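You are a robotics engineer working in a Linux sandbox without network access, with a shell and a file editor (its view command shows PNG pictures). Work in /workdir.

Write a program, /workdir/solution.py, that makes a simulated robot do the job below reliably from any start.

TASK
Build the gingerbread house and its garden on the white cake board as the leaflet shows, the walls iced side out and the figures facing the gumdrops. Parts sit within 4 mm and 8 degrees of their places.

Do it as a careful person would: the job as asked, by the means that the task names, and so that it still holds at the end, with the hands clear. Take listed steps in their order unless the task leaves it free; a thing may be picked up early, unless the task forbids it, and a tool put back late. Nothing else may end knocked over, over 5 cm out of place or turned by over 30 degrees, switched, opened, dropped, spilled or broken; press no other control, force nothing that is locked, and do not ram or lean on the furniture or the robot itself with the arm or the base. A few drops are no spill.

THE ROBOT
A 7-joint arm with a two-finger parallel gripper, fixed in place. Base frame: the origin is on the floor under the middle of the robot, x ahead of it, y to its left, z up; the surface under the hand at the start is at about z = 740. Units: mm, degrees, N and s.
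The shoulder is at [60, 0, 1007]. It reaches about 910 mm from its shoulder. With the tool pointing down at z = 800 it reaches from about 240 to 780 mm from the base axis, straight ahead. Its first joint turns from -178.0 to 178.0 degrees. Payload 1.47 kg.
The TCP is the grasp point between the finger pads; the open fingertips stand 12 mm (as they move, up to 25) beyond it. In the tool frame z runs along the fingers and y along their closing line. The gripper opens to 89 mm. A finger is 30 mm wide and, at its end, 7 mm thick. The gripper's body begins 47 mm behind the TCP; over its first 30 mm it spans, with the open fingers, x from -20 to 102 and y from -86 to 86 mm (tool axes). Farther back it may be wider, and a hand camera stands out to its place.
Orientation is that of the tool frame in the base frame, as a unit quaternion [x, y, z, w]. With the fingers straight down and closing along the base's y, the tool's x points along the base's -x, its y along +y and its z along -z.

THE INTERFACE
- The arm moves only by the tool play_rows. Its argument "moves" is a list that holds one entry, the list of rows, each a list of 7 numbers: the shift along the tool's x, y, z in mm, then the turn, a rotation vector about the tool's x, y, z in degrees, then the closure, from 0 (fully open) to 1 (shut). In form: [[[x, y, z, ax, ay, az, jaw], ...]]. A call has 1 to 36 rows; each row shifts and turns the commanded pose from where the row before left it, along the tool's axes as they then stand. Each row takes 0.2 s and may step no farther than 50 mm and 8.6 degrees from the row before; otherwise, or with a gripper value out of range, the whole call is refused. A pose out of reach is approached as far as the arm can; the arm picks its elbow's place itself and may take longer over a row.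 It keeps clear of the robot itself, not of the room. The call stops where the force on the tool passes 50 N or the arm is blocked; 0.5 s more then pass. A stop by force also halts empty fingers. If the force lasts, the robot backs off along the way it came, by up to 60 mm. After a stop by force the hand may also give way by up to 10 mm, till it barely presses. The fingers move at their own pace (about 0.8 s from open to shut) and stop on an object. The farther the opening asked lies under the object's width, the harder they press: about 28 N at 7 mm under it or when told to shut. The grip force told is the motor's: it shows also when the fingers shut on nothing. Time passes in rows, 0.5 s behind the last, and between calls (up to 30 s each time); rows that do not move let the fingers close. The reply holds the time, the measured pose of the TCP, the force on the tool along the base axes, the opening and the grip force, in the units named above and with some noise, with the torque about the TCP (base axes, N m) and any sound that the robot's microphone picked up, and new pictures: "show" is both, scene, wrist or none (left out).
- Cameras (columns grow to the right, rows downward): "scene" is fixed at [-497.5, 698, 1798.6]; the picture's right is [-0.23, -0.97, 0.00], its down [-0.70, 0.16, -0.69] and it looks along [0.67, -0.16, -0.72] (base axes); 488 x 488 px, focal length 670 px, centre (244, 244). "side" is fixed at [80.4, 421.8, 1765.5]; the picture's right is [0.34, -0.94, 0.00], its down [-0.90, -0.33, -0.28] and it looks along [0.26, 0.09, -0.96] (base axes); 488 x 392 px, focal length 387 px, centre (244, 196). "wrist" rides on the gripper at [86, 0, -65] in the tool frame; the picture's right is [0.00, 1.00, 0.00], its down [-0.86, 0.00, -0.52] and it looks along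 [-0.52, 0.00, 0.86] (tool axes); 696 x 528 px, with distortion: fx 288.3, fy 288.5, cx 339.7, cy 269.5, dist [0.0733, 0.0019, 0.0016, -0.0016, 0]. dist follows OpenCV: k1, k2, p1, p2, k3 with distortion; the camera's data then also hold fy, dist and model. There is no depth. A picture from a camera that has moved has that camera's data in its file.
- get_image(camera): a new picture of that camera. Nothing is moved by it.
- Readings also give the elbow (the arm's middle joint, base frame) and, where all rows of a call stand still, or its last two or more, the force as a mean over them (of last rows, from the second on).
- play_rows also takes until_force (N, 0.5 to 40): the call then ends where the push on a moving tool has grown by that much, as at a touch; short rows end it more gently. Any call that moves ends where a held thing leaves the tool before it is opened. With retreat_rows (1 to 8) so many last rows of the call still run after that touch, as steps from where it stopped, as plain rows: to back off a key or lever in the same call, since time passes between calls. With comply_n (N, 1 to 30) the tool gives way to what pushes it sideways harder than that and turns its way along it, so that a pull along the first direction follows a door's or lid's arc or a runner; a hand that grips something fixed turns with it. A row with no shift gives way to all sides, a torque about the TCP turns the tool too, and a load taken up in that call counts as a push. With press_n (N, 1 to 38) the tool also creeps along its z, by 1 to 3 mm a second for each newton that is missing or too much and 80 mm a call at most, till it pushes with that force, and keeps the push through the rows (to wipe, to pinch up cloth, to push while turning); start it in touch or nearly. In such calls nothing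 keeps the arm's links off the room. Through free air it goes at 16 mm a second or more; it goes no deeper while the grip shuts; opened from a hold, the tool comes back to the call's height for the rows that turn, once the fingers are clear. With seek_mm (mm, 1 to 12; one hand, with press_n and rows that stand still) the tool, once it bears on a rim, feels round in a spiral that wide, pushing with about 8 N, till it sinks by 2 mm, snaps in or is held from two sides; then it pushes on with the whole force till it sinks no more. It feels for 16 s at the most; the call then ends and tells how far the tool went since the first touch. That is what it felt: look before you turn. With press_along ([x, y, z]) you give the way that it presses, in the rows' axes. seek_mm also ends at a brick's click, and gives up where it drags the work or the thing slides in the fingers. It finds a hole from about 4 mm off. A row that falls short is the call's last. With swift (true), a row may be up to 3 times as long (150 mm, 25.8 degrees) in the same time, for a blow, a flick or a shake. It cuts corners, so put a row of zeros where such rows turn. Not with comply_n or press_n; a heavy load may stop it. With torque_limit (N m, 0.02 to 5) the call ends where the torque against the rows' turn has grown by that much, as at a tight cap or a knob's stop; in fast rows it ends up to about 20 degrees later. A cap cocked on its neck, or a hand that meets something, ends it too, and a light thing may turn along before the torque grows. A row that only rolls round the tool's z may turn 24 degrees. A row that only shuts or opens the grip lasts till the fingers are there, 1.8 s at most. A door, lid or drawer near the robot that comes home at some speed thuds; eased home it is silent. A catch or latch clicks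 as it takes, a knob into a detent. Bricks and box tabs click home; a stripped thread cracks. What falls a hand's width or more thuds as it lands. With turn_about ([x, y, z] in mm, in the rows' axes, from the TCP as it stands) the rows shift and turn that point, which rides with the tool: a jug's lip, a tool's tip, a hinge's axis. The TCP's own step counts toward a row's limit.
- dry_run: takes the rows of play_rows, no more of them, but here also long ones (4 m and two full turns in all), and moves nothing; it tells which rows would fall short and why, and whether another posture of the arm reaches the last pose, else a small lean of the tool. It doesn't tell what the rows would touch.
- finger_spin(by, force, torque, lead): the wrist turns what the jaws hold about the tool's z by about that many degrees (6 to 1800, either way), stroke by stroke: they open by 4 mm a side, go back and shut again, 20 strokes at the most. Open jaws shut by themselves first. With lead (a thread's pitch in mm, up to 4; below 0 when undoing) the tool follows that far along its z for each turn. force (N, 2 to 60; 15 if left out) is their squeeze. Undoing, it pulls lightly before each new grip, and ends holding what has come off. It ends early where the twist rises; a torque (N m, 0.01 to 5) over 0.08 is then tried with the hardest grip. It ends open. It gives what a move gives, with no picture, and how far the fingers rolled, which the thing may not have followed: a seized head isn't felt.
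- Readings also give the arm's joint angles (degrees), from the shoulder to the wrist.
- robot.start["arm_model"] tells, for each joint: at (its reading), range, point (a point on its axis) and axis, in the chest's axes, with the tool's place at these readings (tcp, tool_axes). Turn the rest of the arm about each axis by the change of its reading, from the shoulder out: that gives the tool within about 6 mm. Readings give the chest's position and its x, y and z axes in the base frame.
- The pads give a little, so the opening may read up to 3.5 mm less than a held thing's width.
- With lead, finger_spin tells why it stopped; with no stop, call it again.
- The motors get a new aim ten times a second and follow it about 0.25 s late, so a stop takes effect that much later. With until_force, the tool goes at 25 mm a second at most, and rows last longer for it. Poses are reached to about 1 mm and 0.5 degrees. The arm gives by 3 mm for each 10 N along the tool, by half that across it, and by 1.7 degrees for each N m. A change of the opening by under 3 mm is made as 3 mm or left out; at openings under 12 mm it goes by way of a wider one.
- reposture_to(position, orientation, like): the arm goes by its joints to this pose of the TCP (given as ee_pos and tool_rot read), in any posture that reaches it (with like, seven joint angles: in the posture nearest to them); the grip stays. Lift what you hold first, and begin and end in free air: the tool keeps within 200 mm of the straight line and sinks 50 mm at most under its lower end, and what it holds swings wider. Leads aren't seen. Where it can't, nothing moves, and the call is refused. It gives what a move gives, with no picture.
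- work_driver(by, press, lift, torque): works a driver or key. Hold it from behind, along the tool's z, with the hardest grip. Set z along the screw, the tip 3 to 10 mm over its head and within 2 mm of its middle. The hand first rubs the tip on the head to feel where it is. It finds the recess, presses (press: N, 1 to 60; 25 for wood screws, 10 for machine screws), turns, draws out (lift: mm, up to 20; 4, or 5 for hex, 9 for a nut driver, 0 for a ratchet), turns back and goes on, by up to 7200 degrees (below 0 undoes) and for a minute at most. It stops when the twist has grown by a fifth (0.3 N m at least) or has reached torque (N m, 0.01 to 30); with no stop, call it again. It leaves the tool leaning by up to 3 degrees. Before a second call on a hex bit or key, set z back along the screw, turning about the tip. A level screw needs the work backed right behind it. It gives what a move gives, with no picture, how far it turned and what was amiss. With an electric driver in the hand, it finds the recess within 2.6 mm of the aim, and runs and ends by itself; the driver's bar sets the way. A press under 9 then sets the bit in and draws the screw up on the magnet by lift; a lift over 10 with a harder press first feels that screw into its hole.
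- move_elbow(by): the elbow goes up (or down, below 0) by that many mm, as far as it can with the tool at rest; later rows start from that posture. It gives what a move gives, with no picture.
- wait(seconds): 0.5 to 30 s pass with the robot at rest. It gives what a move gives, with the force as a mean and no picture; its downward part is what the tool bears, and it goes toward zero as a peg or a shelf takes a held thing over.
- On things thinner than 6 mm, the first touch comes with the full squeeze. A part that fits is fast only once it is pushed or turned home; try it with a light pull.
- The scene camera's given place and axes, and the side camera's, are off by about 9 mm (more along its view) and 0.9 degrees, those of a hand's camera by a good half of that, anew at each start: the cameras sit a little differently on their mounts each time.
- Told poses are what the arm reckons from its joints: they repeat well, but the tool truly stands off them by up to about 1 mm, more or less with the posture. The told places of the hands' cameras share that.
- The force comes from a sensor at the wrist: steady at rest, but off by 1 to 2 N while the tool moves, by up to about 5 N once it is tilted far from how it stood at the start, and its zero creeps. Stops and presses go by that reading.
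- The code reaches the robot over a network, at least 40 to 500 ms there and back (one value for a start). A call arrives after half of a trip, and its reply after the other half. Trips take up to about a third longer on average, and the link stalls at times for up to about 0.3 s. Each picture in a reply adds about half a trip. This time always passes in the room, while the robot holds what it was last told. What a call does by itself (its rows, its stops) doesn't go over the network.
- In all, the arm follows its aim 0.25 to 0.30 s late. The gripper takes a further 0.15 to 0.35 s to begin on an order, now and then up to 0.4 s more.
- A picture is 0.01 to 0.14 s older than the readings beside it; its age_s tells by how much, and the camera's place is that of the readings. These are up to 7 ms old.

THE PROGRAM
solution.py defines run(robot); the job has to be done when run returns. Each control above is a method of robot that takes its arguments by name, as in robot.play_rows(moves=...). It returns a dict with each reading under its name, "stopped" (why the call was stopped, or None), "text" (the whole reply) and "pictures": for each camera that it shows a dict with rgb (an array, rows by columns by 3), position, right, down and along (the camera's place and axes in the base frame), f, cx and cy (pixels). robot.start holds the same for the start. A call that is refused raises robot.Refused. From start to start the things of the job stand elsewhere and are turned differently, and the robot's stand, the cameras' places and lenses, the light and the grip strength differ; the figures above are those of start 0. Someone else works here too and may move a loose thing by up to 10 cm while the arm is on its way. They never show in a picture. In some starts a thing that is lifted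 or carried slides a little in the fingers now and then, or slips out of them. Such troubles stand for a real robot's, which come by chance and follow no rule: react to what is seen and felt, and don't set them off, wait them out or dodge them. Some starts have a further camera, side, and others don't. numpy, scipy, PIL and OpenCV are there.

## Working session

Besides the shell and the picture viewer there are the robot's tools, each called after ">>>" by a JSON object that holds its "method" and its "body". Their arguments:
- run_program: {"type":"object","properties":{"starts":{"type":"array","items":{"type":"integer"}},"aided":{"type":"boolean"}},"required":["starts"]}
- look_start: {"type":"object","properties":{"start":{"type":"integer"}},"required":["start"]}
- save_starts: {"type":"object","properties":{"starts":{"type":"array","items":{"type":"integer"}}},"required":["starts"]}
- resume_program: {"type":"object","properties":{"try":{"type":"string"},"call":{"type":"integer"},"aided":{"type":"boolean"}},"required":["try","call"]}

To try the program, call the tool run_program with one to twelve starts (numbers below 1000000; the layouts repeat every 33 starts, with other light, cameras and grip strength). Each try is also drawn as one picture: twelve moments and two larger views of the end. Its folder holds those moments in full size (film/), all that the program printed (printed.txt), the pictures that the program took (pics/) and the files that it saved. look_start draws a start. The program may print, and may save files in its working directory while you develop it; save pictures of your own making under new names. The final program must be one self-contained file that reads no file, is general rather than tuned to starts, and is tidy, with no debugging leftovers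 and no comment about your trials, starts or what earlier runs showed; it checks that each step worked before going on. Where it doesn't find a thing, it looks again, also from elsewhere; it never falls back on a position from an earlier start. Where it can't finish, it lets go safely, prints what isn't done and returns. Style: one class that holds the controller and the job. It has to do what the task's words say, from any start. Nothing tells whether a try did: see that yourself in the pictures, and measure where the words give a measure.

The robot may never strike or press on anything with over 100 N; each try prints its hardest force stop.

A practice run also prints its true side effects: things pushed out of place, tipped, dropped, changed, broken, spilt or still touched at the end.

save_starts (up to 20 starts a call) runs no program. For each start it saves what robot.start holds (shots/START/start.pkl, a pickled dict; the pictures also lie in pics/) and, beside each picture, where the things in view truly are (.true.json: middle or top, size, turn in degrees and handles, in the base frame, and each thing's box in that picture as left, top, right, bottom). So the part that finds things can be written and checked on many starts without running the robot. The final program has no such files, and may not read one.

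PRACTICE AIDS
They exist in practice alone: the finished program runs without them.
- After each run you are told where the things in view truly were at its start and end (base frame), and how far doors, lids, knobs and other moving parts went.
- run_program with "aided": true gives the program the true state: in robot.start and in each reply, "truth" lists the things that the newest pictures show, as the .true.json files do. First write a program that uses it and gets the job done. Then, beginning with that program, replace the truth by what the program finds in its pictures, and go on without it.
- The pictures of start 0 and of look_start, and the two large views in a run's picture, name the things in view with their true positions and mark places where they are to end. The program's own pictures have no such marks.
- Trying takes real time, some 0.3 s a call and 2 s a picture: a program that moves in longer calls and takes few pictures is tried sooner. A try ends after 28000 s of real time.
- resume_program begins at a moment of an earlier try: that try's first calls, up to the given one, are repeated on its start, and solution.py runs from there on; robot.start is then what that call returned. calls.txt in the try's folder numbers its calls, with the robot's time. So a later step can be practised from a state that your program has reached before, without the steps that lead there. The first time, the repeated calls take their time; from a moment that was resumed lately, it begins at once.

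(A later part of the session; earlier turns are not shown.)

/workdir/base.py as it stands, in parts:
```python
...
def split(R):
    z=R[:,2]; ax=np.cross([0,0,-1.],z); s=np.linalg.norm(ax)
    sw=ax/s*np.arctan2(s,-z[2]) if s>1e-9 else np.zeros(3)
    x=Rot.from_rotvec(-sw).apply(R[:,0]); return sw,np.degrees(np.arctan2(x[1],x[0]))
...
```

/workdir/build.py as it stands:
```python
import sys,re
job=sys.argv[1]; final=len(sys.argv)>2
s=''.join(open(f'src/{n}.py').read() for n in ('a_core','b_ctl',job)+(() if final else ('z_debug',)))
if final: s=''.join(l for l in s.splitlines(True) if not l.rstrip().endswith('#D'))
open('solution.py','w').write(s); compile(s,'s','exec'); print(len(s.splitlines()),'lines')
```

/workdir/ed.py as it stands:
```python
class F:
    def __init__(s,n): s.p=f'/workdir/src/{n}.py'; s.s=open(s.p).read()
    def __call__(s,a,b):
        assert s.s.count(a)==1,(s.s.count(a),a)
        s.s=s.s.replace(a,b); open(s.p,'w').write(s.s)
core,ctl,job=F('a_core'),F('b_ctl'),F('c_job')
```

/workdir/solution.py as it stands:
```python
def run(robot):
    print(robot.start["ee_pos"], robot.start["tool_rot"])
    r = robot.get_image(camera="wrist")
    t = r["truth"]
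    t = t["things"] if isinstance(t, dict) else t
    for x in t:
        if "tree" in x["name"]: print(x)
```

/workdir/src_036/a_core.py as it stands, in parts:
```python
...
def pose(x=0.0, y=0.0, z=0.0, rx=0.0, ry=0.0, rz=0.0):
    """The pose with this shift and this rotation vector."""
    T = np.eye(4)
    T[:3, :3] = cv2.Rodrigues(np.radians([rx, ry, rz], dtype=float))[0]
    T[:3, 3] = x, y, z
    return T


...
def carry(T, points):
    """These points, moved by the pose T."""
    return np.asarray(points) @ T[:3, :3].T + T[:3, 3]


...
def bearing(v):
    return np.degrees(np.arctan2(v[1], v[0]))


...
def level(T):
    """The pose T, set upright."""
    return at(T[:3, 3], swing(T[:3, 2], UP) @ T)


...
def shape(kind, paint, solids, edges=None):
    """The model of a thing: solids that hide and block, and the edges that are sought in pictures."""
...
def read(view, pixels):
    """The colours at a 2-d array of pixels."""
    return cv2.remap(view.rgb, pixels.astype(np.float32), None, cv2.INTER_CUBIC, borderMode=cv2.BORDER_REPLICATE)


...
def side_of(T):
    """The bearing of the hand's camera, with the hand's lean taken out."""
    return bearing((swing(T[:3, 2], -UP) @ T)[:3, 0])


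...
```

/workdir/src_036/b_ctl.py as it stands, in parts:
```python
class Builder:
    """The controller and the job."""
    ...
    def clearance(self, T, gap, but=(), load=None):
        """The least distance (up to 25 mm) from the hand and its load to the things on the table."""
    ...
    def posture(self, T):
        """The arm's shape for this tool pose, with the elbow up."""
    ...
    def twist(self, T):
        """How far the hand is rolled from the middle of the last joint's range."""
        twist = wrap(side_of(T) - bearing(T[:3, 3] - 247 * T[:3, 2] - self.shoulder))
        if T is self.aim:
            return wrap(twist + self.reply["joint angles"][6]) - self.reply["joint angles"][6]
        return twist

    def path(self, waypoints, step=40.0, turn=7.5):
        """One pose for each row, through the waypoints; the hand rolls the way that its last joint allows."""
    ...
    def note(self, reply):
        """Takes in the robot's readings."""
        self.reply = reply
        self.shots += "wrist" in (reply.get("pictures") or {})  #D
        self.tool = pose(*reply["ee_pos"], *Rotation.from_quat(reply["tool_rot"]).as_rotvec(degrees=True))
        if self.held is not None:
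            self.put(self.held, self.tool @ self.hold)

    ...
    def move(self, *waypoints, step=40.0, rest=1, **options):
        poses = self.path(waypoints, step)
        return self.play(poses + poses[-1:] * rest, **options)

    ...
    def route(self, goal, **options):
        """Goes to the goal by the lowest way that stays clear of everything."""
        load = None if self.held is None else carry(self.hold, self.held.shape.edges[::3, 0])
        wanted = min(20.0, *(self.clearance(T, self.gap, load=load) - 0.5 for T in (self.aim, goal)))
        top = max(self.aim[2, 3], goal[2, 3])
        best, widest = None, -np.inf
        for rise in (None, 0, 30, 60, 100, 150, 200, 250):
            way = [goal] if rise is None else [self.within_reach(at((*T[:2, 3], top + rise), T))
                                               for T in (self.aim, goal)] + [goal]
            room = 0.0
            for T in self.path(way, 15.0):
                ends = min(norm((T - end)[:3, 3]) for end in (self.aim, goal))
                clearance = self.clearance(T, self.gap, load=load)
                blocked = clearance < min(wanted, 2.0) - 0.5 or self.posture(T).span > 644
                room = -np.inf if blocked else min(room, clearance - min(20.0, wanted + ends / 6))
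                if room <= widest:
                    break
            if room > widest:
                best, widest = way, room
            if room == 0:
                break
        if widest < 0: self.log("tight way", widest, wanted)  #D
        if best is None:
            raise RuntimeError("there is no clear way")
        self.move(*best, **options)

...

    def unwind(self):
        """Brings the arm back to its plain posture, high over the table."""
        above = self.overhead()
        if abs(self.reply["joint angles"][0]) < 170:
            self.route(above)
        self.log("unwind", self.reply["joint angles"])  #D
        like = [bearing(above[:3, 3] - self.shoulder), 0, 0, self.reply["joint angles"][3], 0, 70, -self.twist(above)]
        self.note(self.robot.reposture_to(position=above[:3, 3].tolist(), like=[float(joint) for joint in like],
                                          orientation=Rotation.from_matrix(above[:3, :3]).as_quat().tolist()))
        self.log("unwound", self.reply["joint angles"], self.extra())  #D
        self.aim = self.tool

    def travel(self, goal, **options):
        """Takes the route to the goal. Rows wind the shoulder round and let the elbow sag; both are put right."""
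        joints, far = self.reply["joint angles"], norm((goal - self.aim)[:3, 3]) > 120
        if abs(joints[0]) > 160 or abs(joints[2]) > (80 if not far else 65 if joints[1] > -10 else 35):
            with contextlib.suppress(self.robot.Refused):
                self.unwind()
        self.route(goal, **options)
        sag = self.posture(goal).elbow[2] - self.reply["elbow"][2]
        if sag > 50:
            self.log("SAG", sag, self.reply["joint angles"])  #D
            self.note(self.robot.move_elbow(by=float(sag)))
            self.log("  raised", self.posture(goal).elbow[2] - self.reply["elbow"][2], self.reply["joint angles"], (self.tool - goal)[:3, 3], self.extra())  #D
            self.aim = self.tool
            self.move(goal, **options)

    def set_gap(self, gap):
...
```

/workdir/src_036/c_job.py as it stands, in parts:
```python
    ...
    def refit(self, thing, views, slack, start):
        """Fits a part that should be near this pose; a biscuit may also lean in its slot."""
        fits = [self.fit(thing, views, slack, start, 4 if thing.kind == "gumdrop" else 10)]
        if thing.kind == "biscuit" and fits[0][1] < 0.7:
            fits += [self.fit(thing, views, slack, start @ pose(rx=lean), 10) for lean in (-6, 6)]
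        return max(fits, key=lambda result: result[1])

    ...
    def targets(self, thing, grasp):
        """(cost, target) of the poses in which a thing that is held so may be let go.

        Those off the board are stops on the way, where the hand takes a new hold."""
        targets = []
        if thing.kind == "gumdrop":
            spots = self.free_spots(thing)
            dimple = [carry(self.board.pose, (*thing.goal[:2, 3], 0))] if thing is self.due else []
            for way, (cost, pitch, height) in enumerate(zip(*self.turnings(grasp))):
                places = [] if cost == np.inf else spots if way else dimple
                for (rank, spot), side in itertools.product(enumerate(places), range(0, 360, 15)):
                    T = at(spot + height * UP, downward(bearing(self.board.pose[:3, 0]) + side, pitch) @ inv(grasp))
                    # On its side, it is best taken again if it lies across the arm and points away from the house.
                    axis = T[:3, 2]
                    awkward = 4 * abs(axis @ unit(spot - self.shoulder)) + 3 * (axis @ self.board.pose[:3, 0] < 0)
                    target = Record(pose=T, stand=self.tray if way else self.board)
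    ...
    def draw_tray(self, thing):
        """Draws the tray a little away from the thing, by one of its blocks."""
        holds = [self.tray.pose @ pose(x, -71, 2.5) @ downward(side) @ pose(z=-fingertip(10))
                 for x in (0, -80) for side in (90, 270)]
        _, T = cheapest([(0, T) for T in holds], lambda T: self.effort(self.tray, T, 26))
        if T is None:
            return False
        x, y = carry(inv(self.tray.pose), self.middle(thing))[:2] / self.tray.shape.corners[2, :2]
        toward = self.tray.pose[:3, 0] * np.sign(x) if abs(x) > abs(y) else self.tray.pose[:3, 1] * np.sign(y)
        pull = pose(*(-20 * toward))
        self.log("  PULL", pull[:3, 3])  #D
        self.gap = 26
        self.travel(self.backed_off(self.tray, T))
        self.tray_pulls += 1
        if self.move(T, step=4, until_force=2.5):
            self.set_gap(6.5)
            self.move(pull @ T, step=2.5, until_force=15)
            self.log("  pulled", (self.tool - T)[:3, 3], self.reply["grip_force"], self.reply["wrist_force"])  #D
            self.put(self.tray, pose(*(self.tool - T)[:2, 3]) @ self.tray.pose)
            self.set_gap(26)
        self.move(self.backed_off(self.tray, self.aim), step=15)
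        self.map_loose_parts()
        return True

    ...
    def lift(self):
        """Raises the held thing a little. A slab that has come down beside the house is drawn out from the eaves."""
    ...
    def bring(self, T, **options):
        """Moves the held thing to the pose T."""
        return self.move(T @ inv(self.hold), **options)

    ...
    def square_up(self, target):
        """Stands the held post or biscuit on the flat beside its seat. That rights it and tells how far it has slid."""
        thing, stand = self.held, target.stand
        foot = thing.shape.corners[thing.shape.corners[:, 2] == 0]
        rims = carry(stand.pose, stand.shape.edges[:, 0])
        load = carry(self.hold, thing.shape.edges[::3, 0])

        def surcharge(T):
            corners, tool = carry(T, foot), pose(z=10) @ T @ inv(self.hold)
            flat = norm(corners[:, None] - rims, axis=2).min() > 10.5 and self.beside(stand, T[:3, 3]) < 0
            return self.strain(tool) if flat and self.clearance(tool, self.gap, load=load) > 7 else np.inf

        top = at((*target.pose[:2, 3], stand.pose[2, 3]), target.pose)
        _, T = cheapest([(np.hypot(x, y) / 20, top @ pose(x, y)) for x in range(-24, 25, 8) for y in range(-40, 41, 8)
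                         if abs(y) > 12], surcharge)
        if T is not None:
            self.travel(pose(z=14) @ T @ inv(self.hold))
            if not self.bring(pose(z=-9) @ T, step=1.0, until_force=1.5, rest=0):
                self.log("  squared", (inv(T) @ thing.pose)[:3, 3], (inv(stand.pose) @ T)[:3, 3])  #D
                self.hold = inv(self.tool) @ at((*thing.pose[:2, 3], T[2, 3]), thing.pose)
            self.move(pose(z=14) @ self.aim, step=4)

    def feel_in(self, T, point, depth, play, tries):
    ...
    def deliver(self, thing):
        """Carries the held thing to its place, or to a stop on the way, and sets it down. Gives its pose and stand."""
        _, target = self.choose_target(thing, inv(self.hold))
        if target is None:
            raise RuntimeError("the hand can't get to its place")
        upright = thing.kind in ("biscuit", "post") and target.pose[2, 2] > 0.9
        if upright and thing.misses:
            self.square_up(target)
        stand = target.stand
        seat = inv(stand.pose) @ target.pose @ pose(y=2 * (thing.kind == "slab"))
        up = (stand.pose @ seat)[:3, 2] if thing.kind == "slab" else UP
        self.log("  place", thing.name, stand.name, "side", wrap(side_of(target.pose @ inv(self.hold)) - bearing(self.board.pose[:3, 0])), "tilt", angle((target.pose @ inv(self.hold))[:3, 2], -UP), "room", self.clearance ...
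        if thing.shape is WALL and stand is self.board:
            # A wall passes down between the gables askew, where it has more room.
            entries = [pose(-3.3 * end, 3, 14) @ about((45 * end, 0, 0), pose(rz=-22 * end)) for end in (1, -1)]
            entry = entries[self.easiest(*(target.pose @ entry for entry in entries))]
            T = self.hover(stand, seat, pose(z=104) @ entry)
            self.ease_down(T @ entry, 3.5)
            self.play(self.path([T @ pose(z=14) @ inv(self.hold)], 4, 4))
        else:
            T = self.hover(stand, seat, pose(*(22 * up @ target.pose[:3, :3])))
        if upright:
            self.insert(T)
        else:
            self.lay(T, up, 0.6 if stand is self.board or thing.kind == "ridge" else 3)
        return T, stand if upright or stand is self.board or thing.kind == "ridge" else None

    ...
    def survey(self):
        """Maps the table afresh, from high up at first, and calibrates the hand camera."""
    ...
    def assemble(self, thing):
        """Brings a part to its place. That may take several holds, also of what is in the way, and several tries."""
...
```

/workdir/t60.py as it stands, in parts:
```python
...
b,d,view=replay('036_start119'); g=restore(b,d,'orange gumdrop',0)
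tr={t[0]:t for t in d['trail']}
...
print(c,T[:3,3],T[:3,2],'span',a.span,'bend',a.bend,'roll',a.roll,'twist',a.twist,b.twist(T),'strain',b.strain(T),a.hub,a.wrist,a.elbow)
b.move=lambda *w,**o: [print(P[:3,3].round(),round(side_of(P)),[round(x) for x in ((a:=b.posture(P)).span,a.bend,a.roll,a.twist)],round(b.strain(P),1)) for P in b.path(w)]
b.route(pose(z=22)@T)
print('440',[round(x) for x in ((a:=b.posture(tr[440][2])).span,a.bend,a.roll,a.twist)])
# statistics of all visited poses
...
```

```bash
cd /workdir && python - <<'E'
s=open('t60.py').read()
s=s.replace("[round(x) for x in ((a:=b.posture(P)).span,a.bend,a.roll,a.twist)]","ar(P)").replace("[round(x) for x in ((a:=b.posture(tr[440][2])).span,a.bend,a.roll,a.twist)]","ar(tr[440][2])")
s=s.replace("tr={","def ar(P):\n    a=b.posture(P); return [round(x) for x in (a.span,a.bend,a.roll,a.twist)]\ntr={",1)
open('t60.py','w').write(s)
E
python t60.py; grep -E "unwind|unwound" runs/023_start34/log.txt | cut -c1-150
```

```text
6.698289507009942 [305.19 284.41 786.03] [ 0.69 -0.19 -0.7 ] span 297.14797491783673 bend 47.39549399807942 roll 66.3033991887649 twist 145.5053973547993 -92.214350181201 strain 0.8637464878414088 [135.7  330.17 959.78] [ 167.02  277.13 1004.3 ] [  93.43   86.33 1289.82]
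[777. 200. 814.] 50 [558, 27, 68, 90] 0.4
[777. 200. 841.] 50 [556, 28, 64, 87] 0.3
[777. 200. 868.] 50 [554, 29, 61, 84] 0.2
[737. 207. 868.] 44 [516, 21, 65, 77] 0.8
[698. 214. 868.] 39 [474, 14, 76, 63] 2.0
[659. 221. 868.] 33 [429, 10, 106, 37] inf
[620. 228. 868.] 28 [391, 9, 145, 12] inf
[580. 235. 868.] 23 [358, 9, 174, 3] inf
[541. 242. 868.] 17 [331, 11, 145, 30] inf
[502. 249. 868.] 12 [320, 12, 111, 67] inf
[462. 256. 868.] 6 [311, 17, 85, 91] 2.1
[423. 263. 868.] 1 [298, 26, 74, 104] 0.7
[384. 270. 868.] -4 [288, 35, 67, 114] 0.1
[344. 277. 868.] -10 [285, 44, 62, 122] 0.0
[305. 284. 868.] -15 [290, 53, 57, 130] 0.1
[305. 284. 838.] -15 [290, 51, 60, 136] 0.3
[305. 284. 808.] -15 [293, 49, 64, 141] 0.6
440 [296, 26, 73, 104]
[[ 188.8    19.33    0.     48.      2.6  -113.6     0.  ]
 [ 222.71   24.99    0.     72.02   23.16  -73.28    0.  ]
 [ 270.34   27.      0.02   85.5    27.1   -47.55    0.  ]
 [ 312.42   30.01    0.17  112.3    30.02  -24.5     0.  ]
 [ 380.26   34.39    0.45  131.65   35.1    -4.1     0.02]
 [ 553.7    67.53   51.3   153.8    65.66   30.15    0.43]
 [ 633.48  112.93   81.79  170.1   113.8   102.9     2.61]]
[[189.  26.   0. 170.  27. -23.   1.]
 [213.  28.   0. 166.  28.   6.   0.]
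 [223.  27.   1. 164.  27.  10.   0.]
 [226.  26.   2. 163.  26. -29.   0.]
 [229.  27.   3. 162.  28. -29.   0.]
 [240.  28.   0. 160.  29. -44.   0.]
 [242.  29.   1. 160.  29. -44.   0.]
 [243.  29.   6. 160.  28. -29.   0.]
 [263.  27.   1. 156.  27.  15.   0.]
 [264.  28.   1. 156.  28.  15.   0.]
 [270.  33.  53. 154.  33.  13.   0.]
 [275.  27.   2. 154.  27.  -8.   0.]
 [277.  26.   0. 153.  26.  25.   0.]
 [279.  28.   1. 153.  28.  25.   0.]
 [284.  27.   0. 151.  28. 103.   0.]
 [286.  31.   0. 151.  31.  -7.   0.]
 [290.  28.   0. 151.  28.  18.   0.]
 [291.  27.   6. 150.  27. -13.   0.]
 [291.  29.   1. 150.  28. -11.   0.]
 [292.  19.  31. 149.  20.  19.   1.]
 [293.  27.   1. 150.  27. -45.   0.]
 [293.  29.   0. 150.  28.  14.   0.]
 [295.  29.   1. 150.  29.  -9.   0.]
 [296.  29.   2. 150.  29.  15.   0.]
 [297.  30.   1. 149.  30.  24.   0.]
 [302.  28.   0. 148.  28.   6.   0.]
 [302.  29.   3. 148.  29. -26.   0.]
 [303.  29.   1. 148.  29. -15.   0.]
 [304.  27.   0. 148.  28. -62.   0.]]
[6 24s] unwind [-20.6, -36.6, 39.8, 113.4, 17.2, 76.6, 16.1]
[6 26s] unwound [38.7, -24.6, 0.8, 113.8, -12.8, 75.2, 41.3] []
[15 52s] unwind [18.7, -42.7, -36.4, 135.7, -44.2, 80.2, 87.3]
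[15 54s] unwound [-31.9, -32.6, 0.3, 138.9, -18.9, 64.2, 65.1] []
[92 240s] unwind [-49.0, -31.1, 71.0, 109.9, 30.0, 82.8, 104.9]
[92 243s] unwound [37.6, -6.1, 1.4, 111.6, 0.9, 74.8, 128.8] []
[105 280s] unwind [22.0, -28.3, -32.2, 127.1, -14.9, 77.9, 56.1]
[105 282s] unwound [-17.6, -23.1, -0.4, 127.4, -0.1, 75.8, 42.0] []
[327 832s] unwind [16.8, -44.5, -33.4, 139.3, -13.9, 68.7, 143.1]
[327 834s] unwound [-29.0, -35.5, 1.0, 139.3, 14.1, 68.7, 117.6] []
[387 972s] unwind [-31.0, -42.5, 26.2, 137.1, 3.2, 87.1, -71.9]
[387 973s] unwound [7.2, -36.8, -0.9, 136.7, -12.6, 89.0, -52.2] []
[397 1002s] unwind [106.9, 47.3, -138.6, 131.9, 29.6, 88.0, 46.4]
[400 1007s] unwind [105.7, 45.0, -141.4, 122.7, 26.8, 95.3, 47.5]
[403 1012s] unwind [104.4, 41.4, -143.2, 112.2, 24.5, 102.4, 49.0]
[406 1017s] unwind [102.6, 36.3, -143.7, 100.0, 22.4, 109.7, 51.0]
[409 1022s] unwind [100.5, 29.3, -142.1, 85.5, 20.4, 117.4, 54.3]
[412 1026s] unwind [95.9, 19.2, -134.7, 66.7, 17.6, 126.3, 60.1]
[415 1032s] unwind [92.0, 17.5, -138.9, 50.9, 19.4, 141.4, 57.1]
```

```bash
cd /workdir && python - <<'E'
from ed import *
ctl('''        """Goes to the goal by the lowest way that stays clear of everything."""
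        load = None if self.held is None else carry(self.hold, self.held.shape.edges[::3, 0])
        wanted = min(20.0, *(self.clearance(T, self.gap, load=load) - 0.5 for T in (self.aim, goal)))
''','''        """Goes to the goal by the lowest way that stays clear of everything.

        The wrist stays bent on the way, for the elbow swings round where it comes straight."""
        load = None if self.held is None else carry(self.hold, self.held.shape.edges[::3, 0])
        wanted = min(20.0, *(self.clearance(T, self.gap, load=load) - 0.5 for T in (self.aim, goal)))
        bend = min(21.0, *(self.posture(T).bend - 1 for T in (self.aim, goal)))
''')
ctl('''                clearance = self.clearance(T, self.gap, load=load)
                blocked = clearance < min(wanted, 2.0) - 0.5 or self.posture(T).span > 644
                room = -np.inf if blocked else min(room, clearance - min(20.0, wanted + ends / 6))
''','''                clearance, arm = self.clearance(T, self.gap, load=load), self.posture(T)
                blocked = clearance < min(wanted, 2.0) - 0.5 or arm.span > 644
                room = -np.inf if blocked else min(room, clearance - min(20.0, wanted + ends / 6), arm.bend - bend)
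''')
ctl('''    def unwind(self):
''','''    def raise_elbow(self, allowed):
        """Raises the elbow if it has sagged by more than is allowed. Gives whether it had."""
        sag = self.posture(self.aim).elbow[2] - self.reply["elbow"][2]
        if sag > allowed:
            self.log("SAG", sag, self.reply["joint angles"])  #D
            self.note(self.robot.move_elbow(by=float(sag)))
            self.log("  raised", self.posture(self.aim).elbow[2] - self.reply["elbow"][2], self.reply["joint angles"], (self.tool - self.aim)[:3, 3], self.extra())  #D
            self.aim = self.tool
        return sag > allowed

    def unwind(self):
''')
ctl('''            self.route(above)
        self.log("unwind"''','''            self.route(above)
            self.raise_elbow(30)
        self.log("unwind"''')
ctl('''        sag = self.posture(goal).elbow[2] - self.reply["elbow"][2]
        if sag > 50:
            self.log("SAG", sag, self.reply["joint angles"])  #D
            self.note(self.robot.move_elbow(by=float(sag)))
            self.log("  raised", self.posture(goal).elbow[2] - self.reply["elbow"][2], self.reply["joint angles"], (self.tool - goal)[:3, 3], self.extra())  #D
            self.aim = self.tool
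            self.move(goal, **options)
''','''        if self.raise_elbow(50):
            self.move(goal, **options)
''')
job('''if thing is self.due else []''','''if thing is self.due and thing.misses < 2 else []''')
job('''        """Stands the held post or biscuit on the flat beside its seat. That rights it and tells how far it has slid."""
        thing, stand = self.held, target.stand
''','''        """Stands the held post or biscuit on the flat beside its seat. That rights it and tells how far it has slid.

        Gives whether it stands there."""
        thing, stand = self.held, target.stand
        gap = HANDLING[thing.kind].opening
''')
job('''if flat and self.clearance(tool, self.gap, load=load) > 7 else np.inf''','''if flat and self.clearance(tool, gap, load=load) > 5 else np.inf''')
job('''        if T is not None:
            self.travel(pose(z=14) @ T @ inv(self.hold))
            if not self.bring(pose(z=-9) @ T, step=1.0, until_force=1.5, rest=0):
                self.log("  squared", (inv(T) @ thing.pose)[:3, 3], (inv(stand.pose) @ T)[:3, 3])  #D
                self.hold = inv(self.tool) @ at((*thing.pose[:2, 3], T[2, 3]), thing.pose)
            self.move(pose(z=14) @ self.aim, step=4)
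''','''        if T is None:
            return False
        self.travel(pose(z=14) @ T @ inv(self.hold))
        for force in (1.5, 2.1):
            if self.bring(pose(z=-9) @ T, step=1.0, until_force=force, rest=0):
                return False
            if thing.pose[2, 3] - T[2, 3] < 3:
                break
        self.log("  squared", (inv(T) @ thing.pose)[:3, 3], (inv(stand.pose) @ T)[:3, 3])  #D
        self.put(thing, at((*thing.pose[:2, 3], T[2, 3]), thing.pose))
        self.hold = inv(self.tool) @ thing.pose
        return True
''')
job('''        if upright and thing.misses:
            self.square_up(target)
''','''        if upright and thing.misses:
            if self.square_up(target) and thing.kind == "biscuit" and thing.shape.corners[0, 0] < 20:
                # A figure's foot is too narrow to right it in the fingers. It is let go, to be taken afresh.
                return level(thing.pose), None
            self.lift()
''')
job('''            fits += [self.fit(thing, views, slack, start @ pose(rx=lean), 10) for lean in (-6, 6)]''','''            fits += [self.fit(thing, views, slack, start @ pose(x, rx=lean), 10)
                     for x, lean in ((0, -6), (0, 6), (-7, 0), (7, 0), (-14, 0), (14, 0))]''')
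job('''"""Fits a part that should be near this pose; a biscuit may also lean in its slot."""''','''"""Fits a part that should be near this pose; a biscuit may also lean, or stand a little aside."""''')
E
grep -n "dimple" src/c_job.py | head; python build.py c_job; cat >> solution.py <<'E'
def _build(b):
    b.floor = 700; b.gap = 15.7
    print(b.reply["joint angles"])
    try: b.unwind()
    except Exception as e: print(repr(e))
    print(b.reply["joint angles"]); print(open('log.txt').read())
Builder.build=_build
E
sed -n 440,446p runs/036_start119/calls.txt; awk '$2==1068.7||$2==1078.8||$2==1060.5||$2==1034.1' runs/036_start119/calls.txt
```

```text
212:        The first way puts it into its dimple. The others put it on the tray, where it falls on its base if it is
249:            dimple = [carry(self.board.pose, (*thing.goal[:2, 3], 0))] if thing is self.due and thing.misses < 2 else []
251:                places = [] if cost == np.inf else spots if way else dimple
1819 lines
440 1064.4 s play_rows
441 1067.0 s play_rows
442 1068.7 s play_rows
443 1071.2 s play_rows
444 1074.7 s play_rows
445 1077.0 s play_rows
446 1078.8 s play_rows
429 1034.1 s play_rows
439 1060.5 s play_rows
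442 1068.7 s play_rows
446 1078.8 s play_rows
```

>>> {"method": "resume_program", "body": {"try": "036_start119", "call": 446}}

```text
start 119: the program ran to its end; ended at 1083 s after 3 calls; force stops 0; side effects: gh orange is still touched; picture: runs/041_start119/film.png
truly, at the start (base frame, mm): slotted cake board middle [339.0, 382.0, 748.0], turned -45.0 degrees; back gable middle [165.0, 677.0, 804.0], turned -45.0 degrees; door gable middle [115.0, 627.0, 804.0], turned -45.0 degrees; gingerbread wall middle [50.0, 593.0, 779.0], turned -45.0 degrees; gingerbread wall middle [141.0, 503.0, 779.0], turned -45.0 degrees; gingerbread tree middle [260.0, 582.0, 786.0], turned -45.0 degrees; gingerbread tree middle [210.0, 532.0, 786.0], turned -45.0 degrees; gingerbread man middle [85.0, 467.0, 779.0], turned -45.0 degrees; gingerbread snowman middle [14.0, 537.0, 780.0], turned -45.0 degrees; roof slab middle [565.0, 290.0, 767.0], turned -32.0 degrees; roof slab middle [524.0, 167.0, 767.0], turned -40.0 degrees; long candy stick middle [477.0, 112.0, 768.0], turned 50.0 degrees; short candy stick middle [694.0, 159.0, 775.0], turned 140.0 degrees; short candy stick middle [663.0, 122.0, 775.0], turned 140.0 degrees; short candy stick middle [632.0, 85.0, 775.0], turned 140.0 degrees; short candy stick middle [601.0, 49.0, 775.0], turned 140.0 degrees
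truly, at the end (base frame, mm): slotted cake board middle [339.0, 382.0, 748.0], turned -45.0 degrees; back gable middle [403.0, 445.0, 804.0], turned 135.0 degrees; door gable middle [333.0, 375.0, 804.0], turned -45.0 degrees; gingerbread wall middle [405.0, 373.0, 779.0], turned 45.0 degrees; gingerbread wall middle [332.0, 447.0, 779.0], turned -135.0 degrees; gingerbread tree middle [429.0, 327.0, 786.0], turned -45.0 degrees; gingerbread tree middle [285.0, 473.0, 786.0], turned -45.0 degrees; gingerbread man middle [239.0, 411.0, 779.0], turned -45.0 degrees; gingerbread snowman middle [369.0, 282.0, 780.0], turned -45.0 degrees; roof slab middle [339.0, 438.0, 844.0], turned -135.0 degrees; roof slab middle [397.0, 383.0, 844.0], turned 45.0 degrees; long candy stick middle [368.0, 410.0, 869.0], turned -45.0 degrees; short candy stick middle [328.0, 320.0, 776.0], turned 90.0 degrees; short candy stick middle [277.0, 371.0, 776.0], turned 150.0 degrees; short candy stick middle [479.0, 366.0, 776.0], turned 165.0 degrees; short candy stick middle [324.0, 522.0, 776.0], turned 105.0 degrees
[122.0, 100.9, -139.8, 122.7, 63.2, 105.1, 7.3]
Refused('it found no way there; nothing moved')
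[149.6, 11.9, -110.8, 108.8, 11.5, 75.9, 70.0]
[1 1081s] SAG 212.85 [105.7, 79.4, -124.7, 101.9, 69.9, 121.0, 29.3]
[1 1083s]   raised 4.95 [149.6, 11.9, -110.8, 108.8, 11.5, 75.9, 70.0] [ 0.59 -0.39  0.25] []
[1 1083s] unwind [149.6, 11.9, -110.8, 108.8, 11.5, 75.9, 70.0]

cpu 1 calls 1 shots 0
```

```bash
cd /workdir && python build.py c_job; cat >> solution.py <<'E'
def _build(b):
    b.floor = 700; b.gap = 15.7
    try: b.unwind()
    except Exception as e: print(repr(e))
    T=b.tool; J=b.reply["joint angles"]; print(T[:3,3], side_of(T), b.twist(T), b.twist(b.aim), J)
    def go(T, like):
        try:
            kw = {} if like is None else dict(like=[float(x) for x in like])
            b.note(b.robot.reposture_to(position=T[:3,3].tolist(), orientation=Rotation.from_matrix(T[:3,:3]).as_quat().tolist(), **kw))
            print("OK", like, b.reply["joint angles"], b.extra()); return True
        except Exception as e: print("refused", like, e)
    out=bearing(T[:3,3]-b.shoulder)
    for f in (0, 0.25, 0.5, 0.75):
        like=(1-f)*np.array([out,0,0,J[3],0,70,-b.twist(T)])+f*np.array(J)
        if go(T, like.round()): break
    go(T, [out,0,0,J[3],0,70,-b.twist(T)])
Builder.build=_build
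E
```

```text
1819 lines
```

>>> {"method": "resume_program", "body": {"try": "036_start119", "call": 446}}

```text
start 119: the program ran to its end; ended at 1085 s after 8 calls; force stops 0; side effects: gh orange is still touched; picture: runs/042_start119/film.png
truly, at the start (base frame, mm): slotted cake board middle [339.0, 382.0, 748.0], turned -45.0 degrees; back gable middle [165.0, 677.0, 804.0], turned -45.0 degrees; door gable middle [115.0, 627.0, 804.0], turned -45.0 degrees; gingerbread wall middle [50.0, 593.0, 779.0], turned -45.0 degrees; gingerbread wall middle [141.0, 503.0, 779.0], turned -45.0 degrees; gingerbread tree middle [260.0, 582.0, 786.0], turned -45.0 degrees; gingerbread tree middle [210.0, 532.0, 786.0], turned -45.0 degrees; gingerbread man middle [85.0, 467.0, 779.0], turned -45.0 degrees; gingerbread snowman middle [14.0, 537.0, 780.0], turned -45.0 degrees; roof slab middle [565.0, 290.0, 767.0], turned -32.0 degrees; roof slab middle [524.0, 167.0, 767.0], turned -40.0 degrees; long candy stick middle [477.0, 112.0, 768.0], turned 50.0 degrees; short candy stick middle [694.0, 159.0, 775.0], turned 140.0 degrees; short candy stick middle [663.0, 122.0, 775.0], turned 140.0 degrees; short candy stick middle [632.0, 85.0, 775.0], turned 140.0 degrees; short candy stick middle [601.0, 49.0, 775.0], turned 140.0 degrees
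truly, at the end (base frame, mm): slotted cake board middle [339.0, 382.0, 748.0], turned -45.0 degrees; back gable middle [403.0, 445.0, 804.0], turned 135.0 degrees; door gable middle [333.0, 375.0, 804.0], turned -45.0 degrees; gingerbread wall middle [405.0, 373.0, 779.0], turned 45.0 degrees; gingerbread tree middle [429.0, 327.0, 786.0], turned -45.0 degrees; gingerbread tree middle [285.0, 473.0, 786.0], turned -45.0 degrees; gingerbread man middle [239.0, 411.0, 779.0], turned -45.0 degrees; gingerbread snowman middle [369.0, 282.0, 780.0], turned -45.0 degrees; roof slab middle [339.0, 438.0, 844.0], turned -135.0 degrees; roof slab middle [397.0, 383.0, 844.0], turned 45.0 degrees; long candy stick middle [368.0, 410.0, 869.0], turned -45.0 degrees; short candy stick middle [328.0, 320.0, 776.0], turned 90.0 degrees; short candy stick middle [277.0, 371.0, 776.0], turned 150.0 degrees; short candy stick middle [479.0, 366.0, 776.0], turned 165.0 degrees; short candy stick middle [324.0, 522.0, 776.0], turned 105.0 degrees; red gumdrop middle [205.0, 389.0, 762.0], turned 159.0 degrees
Refused('it found no way there; nothing moved')
[ 386.5  324.2 1040.3] -34.55084055172992 -79.31160447927476 -79.31160447927476 [149.6, 11.9, -110.8, 108.8, 11.5, 75.9, 70.0]
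refused [ 45.   0.   0. 109.   0.  70.  79.] it found no way there; nothing moved
refused [ 71.   3. -28. 109.   3.  71.  77.] it found no way there; nothing moved
refused [ 97.   6. -55. 109.   6.  73.  75.] it found no way there; nothing moved
refused [123.   9. -83. 109.   9.  74.  72.] it found no way there; nothing moved
refused [44.81509033464243, 0, 0, 108.8, 0, 70, 79.31160447927476] it found no way there; nothing moved
cpu 0 calls 1 shots 0
```

```bash
cd /workdir && python - <<'E'
import glob,pickle,re
for f in sorted(glob.glob('runs/02[3-9]*/log.txt')+glob.glob('runs/03[0-6]*/log.txt')):
    try: tr={t[0]:t for t in pickle.load(open(f.replace('log.txt','dump.pkl'),'rb'))['trail']}
    except Exception: continue
    L=open(f).read().split('\n')
    for i,l in enumerate(L):
        if ' unwind ' in l:
            c=int(l[1:].split()[0]); t=tr.get(c); J=eval(l.split('unwind')[1])
            ok='unwound' in L[i+1]
            if t and (t[7] or not ok or abs(J[2])>95): print(f.split('/')[1],c,t[7],ok,J,t[2][:3,3].round(), L[i+1].split('unwound')[-1][:60] if ok else '')
E
```

```text
023_start34 92 right wall True [-49.0, -31.1, 71.0, 109.9, 30.0, 82.8, 104.9] [ 406.  283. 1040.]  [37.6, -6.1, 1.4, 111.6, 0.9, 74.8, 128.8] []
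023_start34 397 green gumdrop False [106.9, 47.3, -138.6, 131.9, 29.6, 88.0, 46.4] [ 369.  -69. 1040.] 
023_start34 400 green gumdrop False [105.7, 45.0, -141.4, 122.7, 26.8, 95.3, 47.5] [ 370.  -70. 1094.] 
023_start34 403 green gumdrop False [104.4, 41.4, -143.2, 112.2, 24.5, 102.4, 49.0] [ 370.  -69. 1147.] 
023_start34 406 green gumdrop False [102.6, 36.3, -143.7, 100.0, 22.4, 109.7, 51.0] [ 370.  -69. 1202.] 
023_start34 409 green gumdrop False [100.5, 29.3, -142.1, 85.5, 20.4, 117.4, 54.3] [ 369.  -69. 1256.] 
023_start34 412 green gumdrop False [95.9, 19.2, -134.7, 66.7, 17.6, 126.3, 60.1] [ 369.  -69. 1310.] 
023_start34 415 green gumdrop False [92.0, 17.5, -138.9, 50.9, 19.4, 141.4, 57.1] [ 302.  -54. 1364.] 
023_start38 413 green gumdrop True [82.2, 35.7, -87.3, 92.0, 35.8, 87.0, -6.3] [ 559.  160. 1040.]  [18.0, 8.8, -0.3, 94.3, 0.3, 76.9, 17.8] []
026_start63 9 None True [-56.3, 17.2, 106.6, 108.7, -16.8, 76.9, -74.7] [ 405.  304. 1040.]  [28.2, -3.9, 12.8, 109.1, 0.8, 74.6, -88.6] []
026_start67 291 man True [-5.4, -4.5, 35.2, 109.0, 2.6, 74.7, 97.9] [ 454.  238. 1040.]  [18.7, -3.9, 12.1, 109.3, 0.7, 74.5, 99.7] []
026_start68 376 None True [56.9, 43.3, -107.1, 106.0, 40.8, 89.5, 67.9] [ 480. -189. 1040.]  [-24.7, -3.8, 0.4, 109.1, -0.1, 74.7, 100.2] []
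027_start59 143 None True [90.8, 48.1, -108.8, 106.0, 44.9, 92.5, 57.5] [ 510.   91. 1040.]  [12.1, -4.1, -0.7, 109.6, -0.1, 74.2, 92.7] []
027_start59 268 None True [85.8, 16.5, -106.5, 108.5, 16.3, 77.0, -113.1] [ 510.  -96. 1040.]  [-11.8, -4.0, -0.2, 109.4, -0.2, 74.4, -100.0] []
028_start50 297 man True [8.6, -9.0, 63.7, 108.8, 8.4, 75.3, 93.0] [ 167.  448. 1041.]  [72.9, -3.9, 3.7, 109.3, 0.2, 74.5, 99.9] []
028_start52 351 yellow gumdrop True [17.6, -4.6, -37.7, 109.1, -2.8, 74.5, -49.4] [ 489. -169. 1039.]  [-9.3, -4.0, -11.8, 109.2, -0.8, 74.7, -51.1] []
028_start54 391 None True [66.2, 22.3, -105.0, 108.2, 22.1, 78.6, 54.3] [ 471. -208. 1040.]  [-27.1, -3.7, 0.3, 109.2, -0.1, 74.4, 72.0] []
028_start56 8 None True [-89.0, 21.8, 104.9, 108.1, -21.4, 78.6, -78.3] [ 519.   35. 1040.]  [6.2, -3.9, -1.8, 109.3, -0.3, 74.6, -95.2] []
028_start91 161 None True [99.7, 41.8, -106.9, 106.4, 39.6, 88.6, 69.0] [ 498.  138. 1040.]  [16.1, -3.9, 1.3, 109.4, 0.4, 74.4, 99.9] []
028_start91 508 None True [141.9, 24.3, -104.5, 107.9, 23.9, 79.6, -88.6] [ 352.  356. 1040.]  [50.9, -3.7, -0.4, 108.9, 0.2, 74.9, -69.5] []
028_start92 136 None True [95.0, 39.0, -106.3, 106.7, 37.1, 86.8, 63.5] [ 511.   90. 1041.]  [12.4, -3.9, -1.0, 109.3, -0.1, 74.5, 92.6] []
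029_start71 415 green gumdrop True [101.9, 36.8, -105.6, 106.5, 35.5, 85.9, -10.2] [ 499.  141. 1041.]  [28.1, -3.6, -10.1, 108.7, -0.5, 75.0, 18.1] []
029_start72 109 None True [85.5, 21.4, -105.8, 108.8, 21.0, 77.9, 27.8] [ 514.  -72. 1039.]  [-7.0, -3.8, -2.0, 109.4, 0.0, 74.3, 44.6] []
029_start73 447 None True [140.9, 20.6, -104.6, 108.1, 20.1, 78.3, -11.4] [ 374.  338. 1040.]  [52.4, -3.9, -5.1, 109.3, -0.5, 74.4, 5.3] []
031_start82 279 man True [5.6, -10.5, 65.7, 109.2, 9.7, 75.3, 92.5] [ 168.  447. 1040.]  [73.8, -3.9, 2.4, 109.4, 0.3, 74.3, 99.7] []
031_start87 130 None True [93.5, 8.7, -119.1, 109.3, 7.9, 75.0, 55.7] [ 487. -169. 1040.]  [-17.9, -3.7, -3.6, 108.9, -0.1, 74.8, 62.0] []
031_start87 160 None True [-75.5, 22.0, 104.7, 107.9, -21.6, 78.9, -47.1] [ 499.  138. 1041.]  [13.1, -3.6, 4.1, 108.9, 0.4, 74.9, -64.6] []
031_start87 372 None True [116.2, 27.5, -104.9, 107.7, 27.2, 81.1, 4.5] [ 471.  206. 1041.]  [29.7, -3.7, -2.9, 109.0, -0.4, 74.8, 26.5] []
032_start157 44 None True [139.8, 24.1, -104.8, 108.1, 23.8, 79.5, 28.9] [ 368.  342. 1040.]  [47.3, -3.8, 0.6, 109.2, 0.3, 74.6, 48.0] []
036_start110 402 None True [151.0, 18.7, -106.0, 108.5, 18.1, 77.6, 84.2] [ 326.  375. 1040.]  [53.8, -3.8, 0.7, 109.2, 0.0, 74.6, 98.5] []
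036_start115 276 man True [-4.8, -16.5, 72.8, 108.7, 16.0, 76.8, 87.1] [ 168.  447. 1040.]  [70.8, -3.7, 5.3, 109.0, 0.4, 74.8, 99.6] []
036_start116 288 man True [8.4, -9.1, 64.2, 108.9, 8.3, 75.3, 93.1] [ 164.  448. 1040.]  [71.9, -4.0, 4.5, 109.3, 0.5, 74.4, 99.5] []
036_start119 443 orange gumdrop False [124.6, 29.9, -105.1, 107.9, 29.1, 81.6, 28.5] [ 432.  270. 1039.] 
036_start119 447 orange gumdrop False [105.9, 79.6, -124.8, 102.2, 70.0, 120.7, 29.3] [ 386.  325. 1040.] 
036_start119 451 orange gumdrop False [107.0, 81.6, -126.3, 101.8, 71.6, 123.0, 36.1] [ 370.  339. 1040.] 
036_start119 455 orange gumdrop False [107.1, 82.8, -127.2, 101.9, 72.8, 124.4, 38.4] [ 364.  345. 1039.] 
036_start119 459 orange gumdrop False [107.8, 82.8, -127.1, 101.8, 72.3, 123.9, 39.5] [ 362.  347. 1040.] 
036_start119 463 orange gumdrop False [107.5, 83.4, -127.7, 101.9, 73.1, 124.6, 39.7] [ 361.  349. 1040.] 
036_start119 467 orange gumdrop False [108.4, 82.4, -126.7, 101.9, 72.1, 123.4, 40.2] [ 360.  349. 1039.] 
036_start119 470 orange gumdrop False [108.7, 82.0, -126.6, 102.2, 71.9, 123.1, 40.2] [ 360.  348. 1039.] 
```

```bash
cd /workdir && python - <<'E'
from ed import *
ctl('''            self.route(above)
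            self.raise_elbow(30)
''','''            self.route(above)
''')
ctl('''        self.note(self.robot.reposture_to(position=above[:3, 3].tolist(), like=[float(joint) for joint in like],
                                          orientation=Rotation.from_matrix(above[:3, :3]).as_quat().tolist()))
''','''        try:
            self.note(self.robot.reposture_to(position=above[:3, 3].tolist(), like=[float(joint) for joint in like],
                                              orientation=Rotation.from_matrix(above[:3, :3]).as_quat().tolist()))
        except self.robot.Refused:
            self.raise_elbow(15)
''')
ctl('''            with contextlib.suppress(self.robot.Refused):
                self.unwind()
''','''            self.unwind()
''')
job('''            dimple = [carry(self.board.pose, (*thing.goal[:2, 3], 0))] if thing is self.due and thing.misses < 2 else []
''','''            dimple = [carry(self.board.pose, (*thing.goal[:2, 3], 0))] * (thing is self.due and thing.misses < 2)
''')
E
python t60.py | head -30; python mkresume.py 036_start119 "orange gumdrop" 0 "orange gumdrop" "purple gumdrop"
```

```text
6.698289507009942 [305.19 284.41 786.03] [ 0.69 -0.19 -0.7 ] span 297.14797491783673 bend 47.39549399807942 roll 66.3033991887649 twist 145.5053973547993 -92.214350181201 strain 0.8637464878414088 [135.7  330.17 959.78] [ 167.02  277.13 1004.3 ] [  93.43   86.33 1289.82]
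[777. 200. 825.] 50 [557, 27, 66, 88] 0.4
[777. 200. 864.] 50 [554, 29, 61, 84] 0.2
[777. 200. 903.] 50 [554, 31, 56, 80] 0.1
[777. 200. 942.] 50 [557, 33, 51, 75] 0.0
[777. 200. 981.] 50 [562, 36, 47, 71] 0
[ 777.  200. 1019.] 50 [569, 39, 43, 66] 0
[ 777.  200. 1058.] 50 [580, 43, 40, 62] 0
[ 737.  207. 1058.] 44 [543, 37, 36, 54] 0
[ 698.  214. 1058.] 39 [507, 31, 31, 44] 0.1
[ 659.  221. 1058.] 33 [471, 26, 22, 30] 0.3
[ 620.  228. 1058.] 28 [438, 23, 11, 14] 0.5
[ 580.  235. 1058.] 23 [409, 23, 2, 3] 0.6
[ 541.  242. 1058.] 17 [386, 25, 16, 21] 0.4
[ 502.  249. 1058.] 12 [367, 30, 26, 37] 0.1
[ 462.  256. 1058.] 6 [355, 36, 34, 53] 0
[ 423.  263. 1058.] 1 [347, 45, 40, 67] 0
[ 384.  270. 1058.] -4 [344, 55, 44, 80] 0
[ 344.  277. 1058.] -10 [347, 66, 46, 92] 0
[ 305.  284. 1058.] -15 [355, 76, 46, 103] 0
[ 305.  284. 1022.] -15 [336, 71, 47, 107] 0
[305. 284. 987.] -15 [319, 67, 49, 112] 0
[305. 284. 951.] -15 [306, 63, 50, 116] 0
[305. 284. 915.] -15 [296, 58, 53, 122] 0.0
[305. 284. 879.] -15 [290, 55, 56, 128] 0.1
[305. 284. 844.] -15 [289, 51, 59, 134] 0.3
[305. 284. 808.] -15 [293, 49, 64, 141] 0.6
440 [296, 26, 73, 104]
[[ 188.8    19.33    0.     48.      2.6  -113.6     0.  ]
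 [ 222.71   24.99    0.     72.02   23.16  -73.28    0.  ]
1820 lines
1034.1 [['429', '1034.1', 's', 'play_rows']]
```

```bash
cd /workdir && python - <<'E'
from ed import *
ctl('''            room = 0.0
            for T in self.path(way, 15.0):
''','''            room = tight = straight = 0.0
            for T in self.path(way, 15.0):
''')
ctl('''                room = -np.inf if blocked else min(room, clearance - min(20.0, wanted + ends / 6), arm.bend - bend)
''','''                tight = -np.inf if blocked else min(tight, clearance - min(20.0, wanted + ends / 6))
                straight = min(straight, arm.bend - bend)
                room = tight + straight / 2
''')
E
python mkresume.py 036_start119 "orange gumdrop" 0 "orange gumdrop" "purple gumdrop"; cp solution.py s119.py
python mkresume.py 036_start117 "right tree" 0; python - <<'E'
import pickle
d=pickle.load(open('runs/036_start117/dump.pkl','rb')); t={t[0]:t for t in d['trail']}[283]
open('solution.py','a').write(f'''
def _build(b):
    b.survey(); p=[p for p in b.parts if p.name=="right tree"][0]
    b.aim=b.tool; b.gap=6.55; b.held=p; p.on=None; b.hold=np.array({t[8].tolist()}); p.misses=1; b.put(p,b.tool@b.hold)
    b.assemble(p)
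    print([p.name for p in b.parts if not p.done])
Builder.build=_build
''')
E
```

```text
1822 lines
1034.1 [['429', '1034.1', 's', 'play_rows']]
1822 lines
613.5 [['262', '613.5', 's', 'play_rows']]
```

>>> {"method": "resume_program", "body": {"try": "036_start117", "call": 283}}

```text
start 117: the program ran to its end; ended at 717 s after 24 calls; force stops 0; side effects: none; picture: runs/043_start117/film.png
truly, at the start (base frame, mm): slotted cake board middle [375.0, 488.0, 748.0], turned -45.0 degrees; back gable middle [200.0, 783.0, 804.0], turned -45.0 degrees; door gable middle [151.0, 733.0, 804.0], turned -45.0 degrees; gingerbread wall middle [86.0, 699.0, 779.0], turned -45.0 degrees; gingerbread wall middle [176.0, 609.0, 779.0], turned -45.0 degrees; gingerbread tree middle [295.0, 688.0, 786.0], turned -45.0 degrees; gingerbread tree middle [245.0, 639.0, 786.0], turned -45.0 degrees; gingerbread man middle [120.0, 573.0, 779.0], turned -45.0 degrees; gingerbread snowman middle [50.0, 643.0, 780.0], turned -45.0 degrees; roof slab middle [632.0, 355.0, 767.0], turned 127.0 degrees; roof slab middle [539.0, 298.0, 767.0], turned -45.0 degrees; long candy stick middle [487.0, 247.0, 768.0], turned 45.0 degrees; short candy stick middle [707.0, 276.0, 775.0], turned 135.0 degrees; short candy stick middle [673.0, 242.0, 775.0], turned 135.0 degrees; short candy stick middle [639.0, 208.0, 775.0], turned 135.0 degrees; short candy stick middle [605.0, 174.0, 775.0], turned 135.0 degrees
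truly, at the end (base frame, mm): slotted cake board middle [375.0, 488.0, 748.0], turned -45.0 degrees; back gable middle [438.0, 552.0, 804.0], turned 135.0 degrees; door gable middle [368.0, 481.0, 804.0], turned -45.0 degrees; gingerbread wall middle [440.0, 481.0, 779.0], turned 45.0 degrees; gingerbread wall middle [366.0, 552.0, 779.0], turned -135.0 degrees; gingerbread tree middle [465.0, 433.0, 786.0], turned -45.0 degrees; gingerbread tree middle [320.0, 578.0, 786.0], turned -45.0 degrees; gingerbread man middle [120.0, 573.0, 779.0], turned -45.0 degrees; gingerbread snowman middle [50.0, 643.0, 780.0], turned -45.0 degrees; roof slab middle [375.0, 545.0, 844.0], turned -134.0 degrees; roof slab middle [432.0, 488.0, 844.0], turned 46.0 degrees; long candy stick middle [404.0, 517.0, 869.0], turned -44.0 degrees; short candy stick middle [364.0, 426.0, 776.0], turned 105.0 degrees; short candy stick middle [313.0, 476.0, 776.0], turned 150.0 degrees; short candy stick middle [514.0, 473.0, 776.0], turned 165.0 degrees; short candy stick middle [359.0, 628.0, 776.0], turned -120.0 degrees
['man', 'snowman', 'red gumdrop', 'yellow gumdrop', 'green gumdrop', 'orange gumdrop', 'purple gumdrop']
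cpu 1 calls 24 shots 5
```

```bash
cd /workdir && cut -c1-200 runs/043_start117/log.txt; cp s119.py solution.py
```

```text
[0 664s] == right tree 0
[1 666s]   lifted 2.6 [-0.1, 0.7, -0.3]
[3 671s]   squared [ 0.47  0.28 -1.73] [103.   1.  -0.]
[5 675s] == right tree 1
[5 675s]   grasp right tree 1.75 side -0.12 tilt 0.0 span 497.88 room 10.2 [ 0.   -0.   73.03] 
[7 680s]   measure right tree [443.7  421.88 755.2 ] [-7.71  0.77 -0.63] [ 0.91 -0.02 -0.95] 0.75 (0.869278812404531, 71)
[11 688s]   down [ 0.09 -0.11  0.03] None [0.1, 0.8, 0.2]
[13 690s]   grip 6.55 6.6 2.6
[14 692s]   lifted 2.6 [-0.1, 0.7, 0.0]
[14 692s]   place right tree board side 0.0 tilt 0.16 room 9.82 lean 0.0 745.83
[15 693s]   refresh board [ 0.32 -0.15  0.38] [-0.01  0.01  0.  ] 0.96
[19 700s]   peck [0. 0.] [-0.25 -0.17] 3.68 free [-0.2, 0.6, 0.0]
[20 704s]   slid in True [1.66 0.71 3.79] [0.3, 0.7, 0.0]
[21 706s]   seated [ 0.04 -0.07 -0.71] STOP [-0.1, 0.9, 0.4]
[24 717s]   refresh board [ 0.04  0.05 -0.16] [-0.01  0.01  0.01] 0.98
[24 717s]   tight right tree [-0.59 -0.05 -1.44] [ 0.28 -0.13  1.45] 0.75 loose 0.77
[24 717s]   CHECK right tree [-0.59 -0.05 -1.44] [ 0.28 -0.13  1.45] 0.75
```

>>> {"method": "resume_program", "body": {"try": "036_start119", "call": 429}}

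```text
start 119: the program ran to its end; ended at 1118 s after 33 calls; force stops 0; side effects: none; picture: runs/044_start119/film.png
truly, at the start (base frame, mm): slotted cake board middle [339.0, 382.0, 748.0], turned -45.0 degrees; back gable middle [165.0, 677.0, 804.0], turned -45.0 degrees; door gable middle [115.0, 627.0, 804.0], turned -45.0 degrees; gingerbread wall middle [50.0, 593.0, 779.0], turned -45.0 degrees; gingerbread wall middle [141.0, 503.0, 779.0], turned -45.0 degrees; gingerbread tree middle [260.0, 582.0, 786.0], turned -45.0 degrees; gingerbread tree middle [210.0, 532.0, 786.0], turned -45.0 degrees; gingerbread man middle [85.0, 467.0, 779.0], turned -45.0 degrees; gingerbread snowman middle [14.0, 537.0, 780.0], turned -45.0 degrees; roof slab middle [565.0, 290.0, 767.0], turned -32.0 degrees; roof slab middle [524.0, 167.0, 767.0], turned -40.0 degrees; long candy stick middle [477.0, 112.0, 768.0], turned 50.0 degrees; short candy stick middle [694.0, 159.0, 775.0], turned 140.0 degrees; short candy stick middle [663.0, 122.0, 775.0], turned 140.0 degrees; short candy stick middle [632.0, 85.0, 775.0], turned 140.0 degrees; short candy stick middle [601.0, 49.0, 775.0], turned 140.0 degrees
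truly, at the end (base frame, mm): slotted cake board middle [339.0, 382.0, 748.0], turned -45.0 degrees; back gable middle [403.0, 445.0, 804.0], turned 135.0 degrees; door gable middle [333.0, 375.0, 804.0], turned -45.0 degrees; gingerbread wall middle [405.0, 373.0, 779.0], turned 45.0 degrees; gingerbread wall middle [332.0, 447.0, 779.0], turned -135.0 degrees; gingerbread tree middle [429.0, 327.0, 786.0], turned -45.0 degrees; gingerbread man middle [239.0, 411.0, 779.0], turned -45.0 degrees; gingerbread snowman middle [369.0, 282.0, 780.0], turned -45.0 degrees; roof slab middle [339.0, 438.0, 844.0], turned -135.0 degrees; roof slab middle [397.0, 383.0, 844.0], turned 45.0 degrees; long candy stick middle [368.0, 410.0, 869.0], turned -45.0 degrees; short candy stick middle [328.0, 320.0, 776.0], turned 90.0 degrees; short candy stick middle [277.0, 371.0, 776.0], turned 150.0 degrees; short candy stick middle [479.0, 366.0, 776.0], turned 165.0 degrees; short candy stick middle [324.0, 522.0, 776.0], turned 105.0 degrees; red gumdrop middle [205.0, 389.0, 762.0], turned 159.0 degrees
[]
cpu 4 calls 33 shots 13
```

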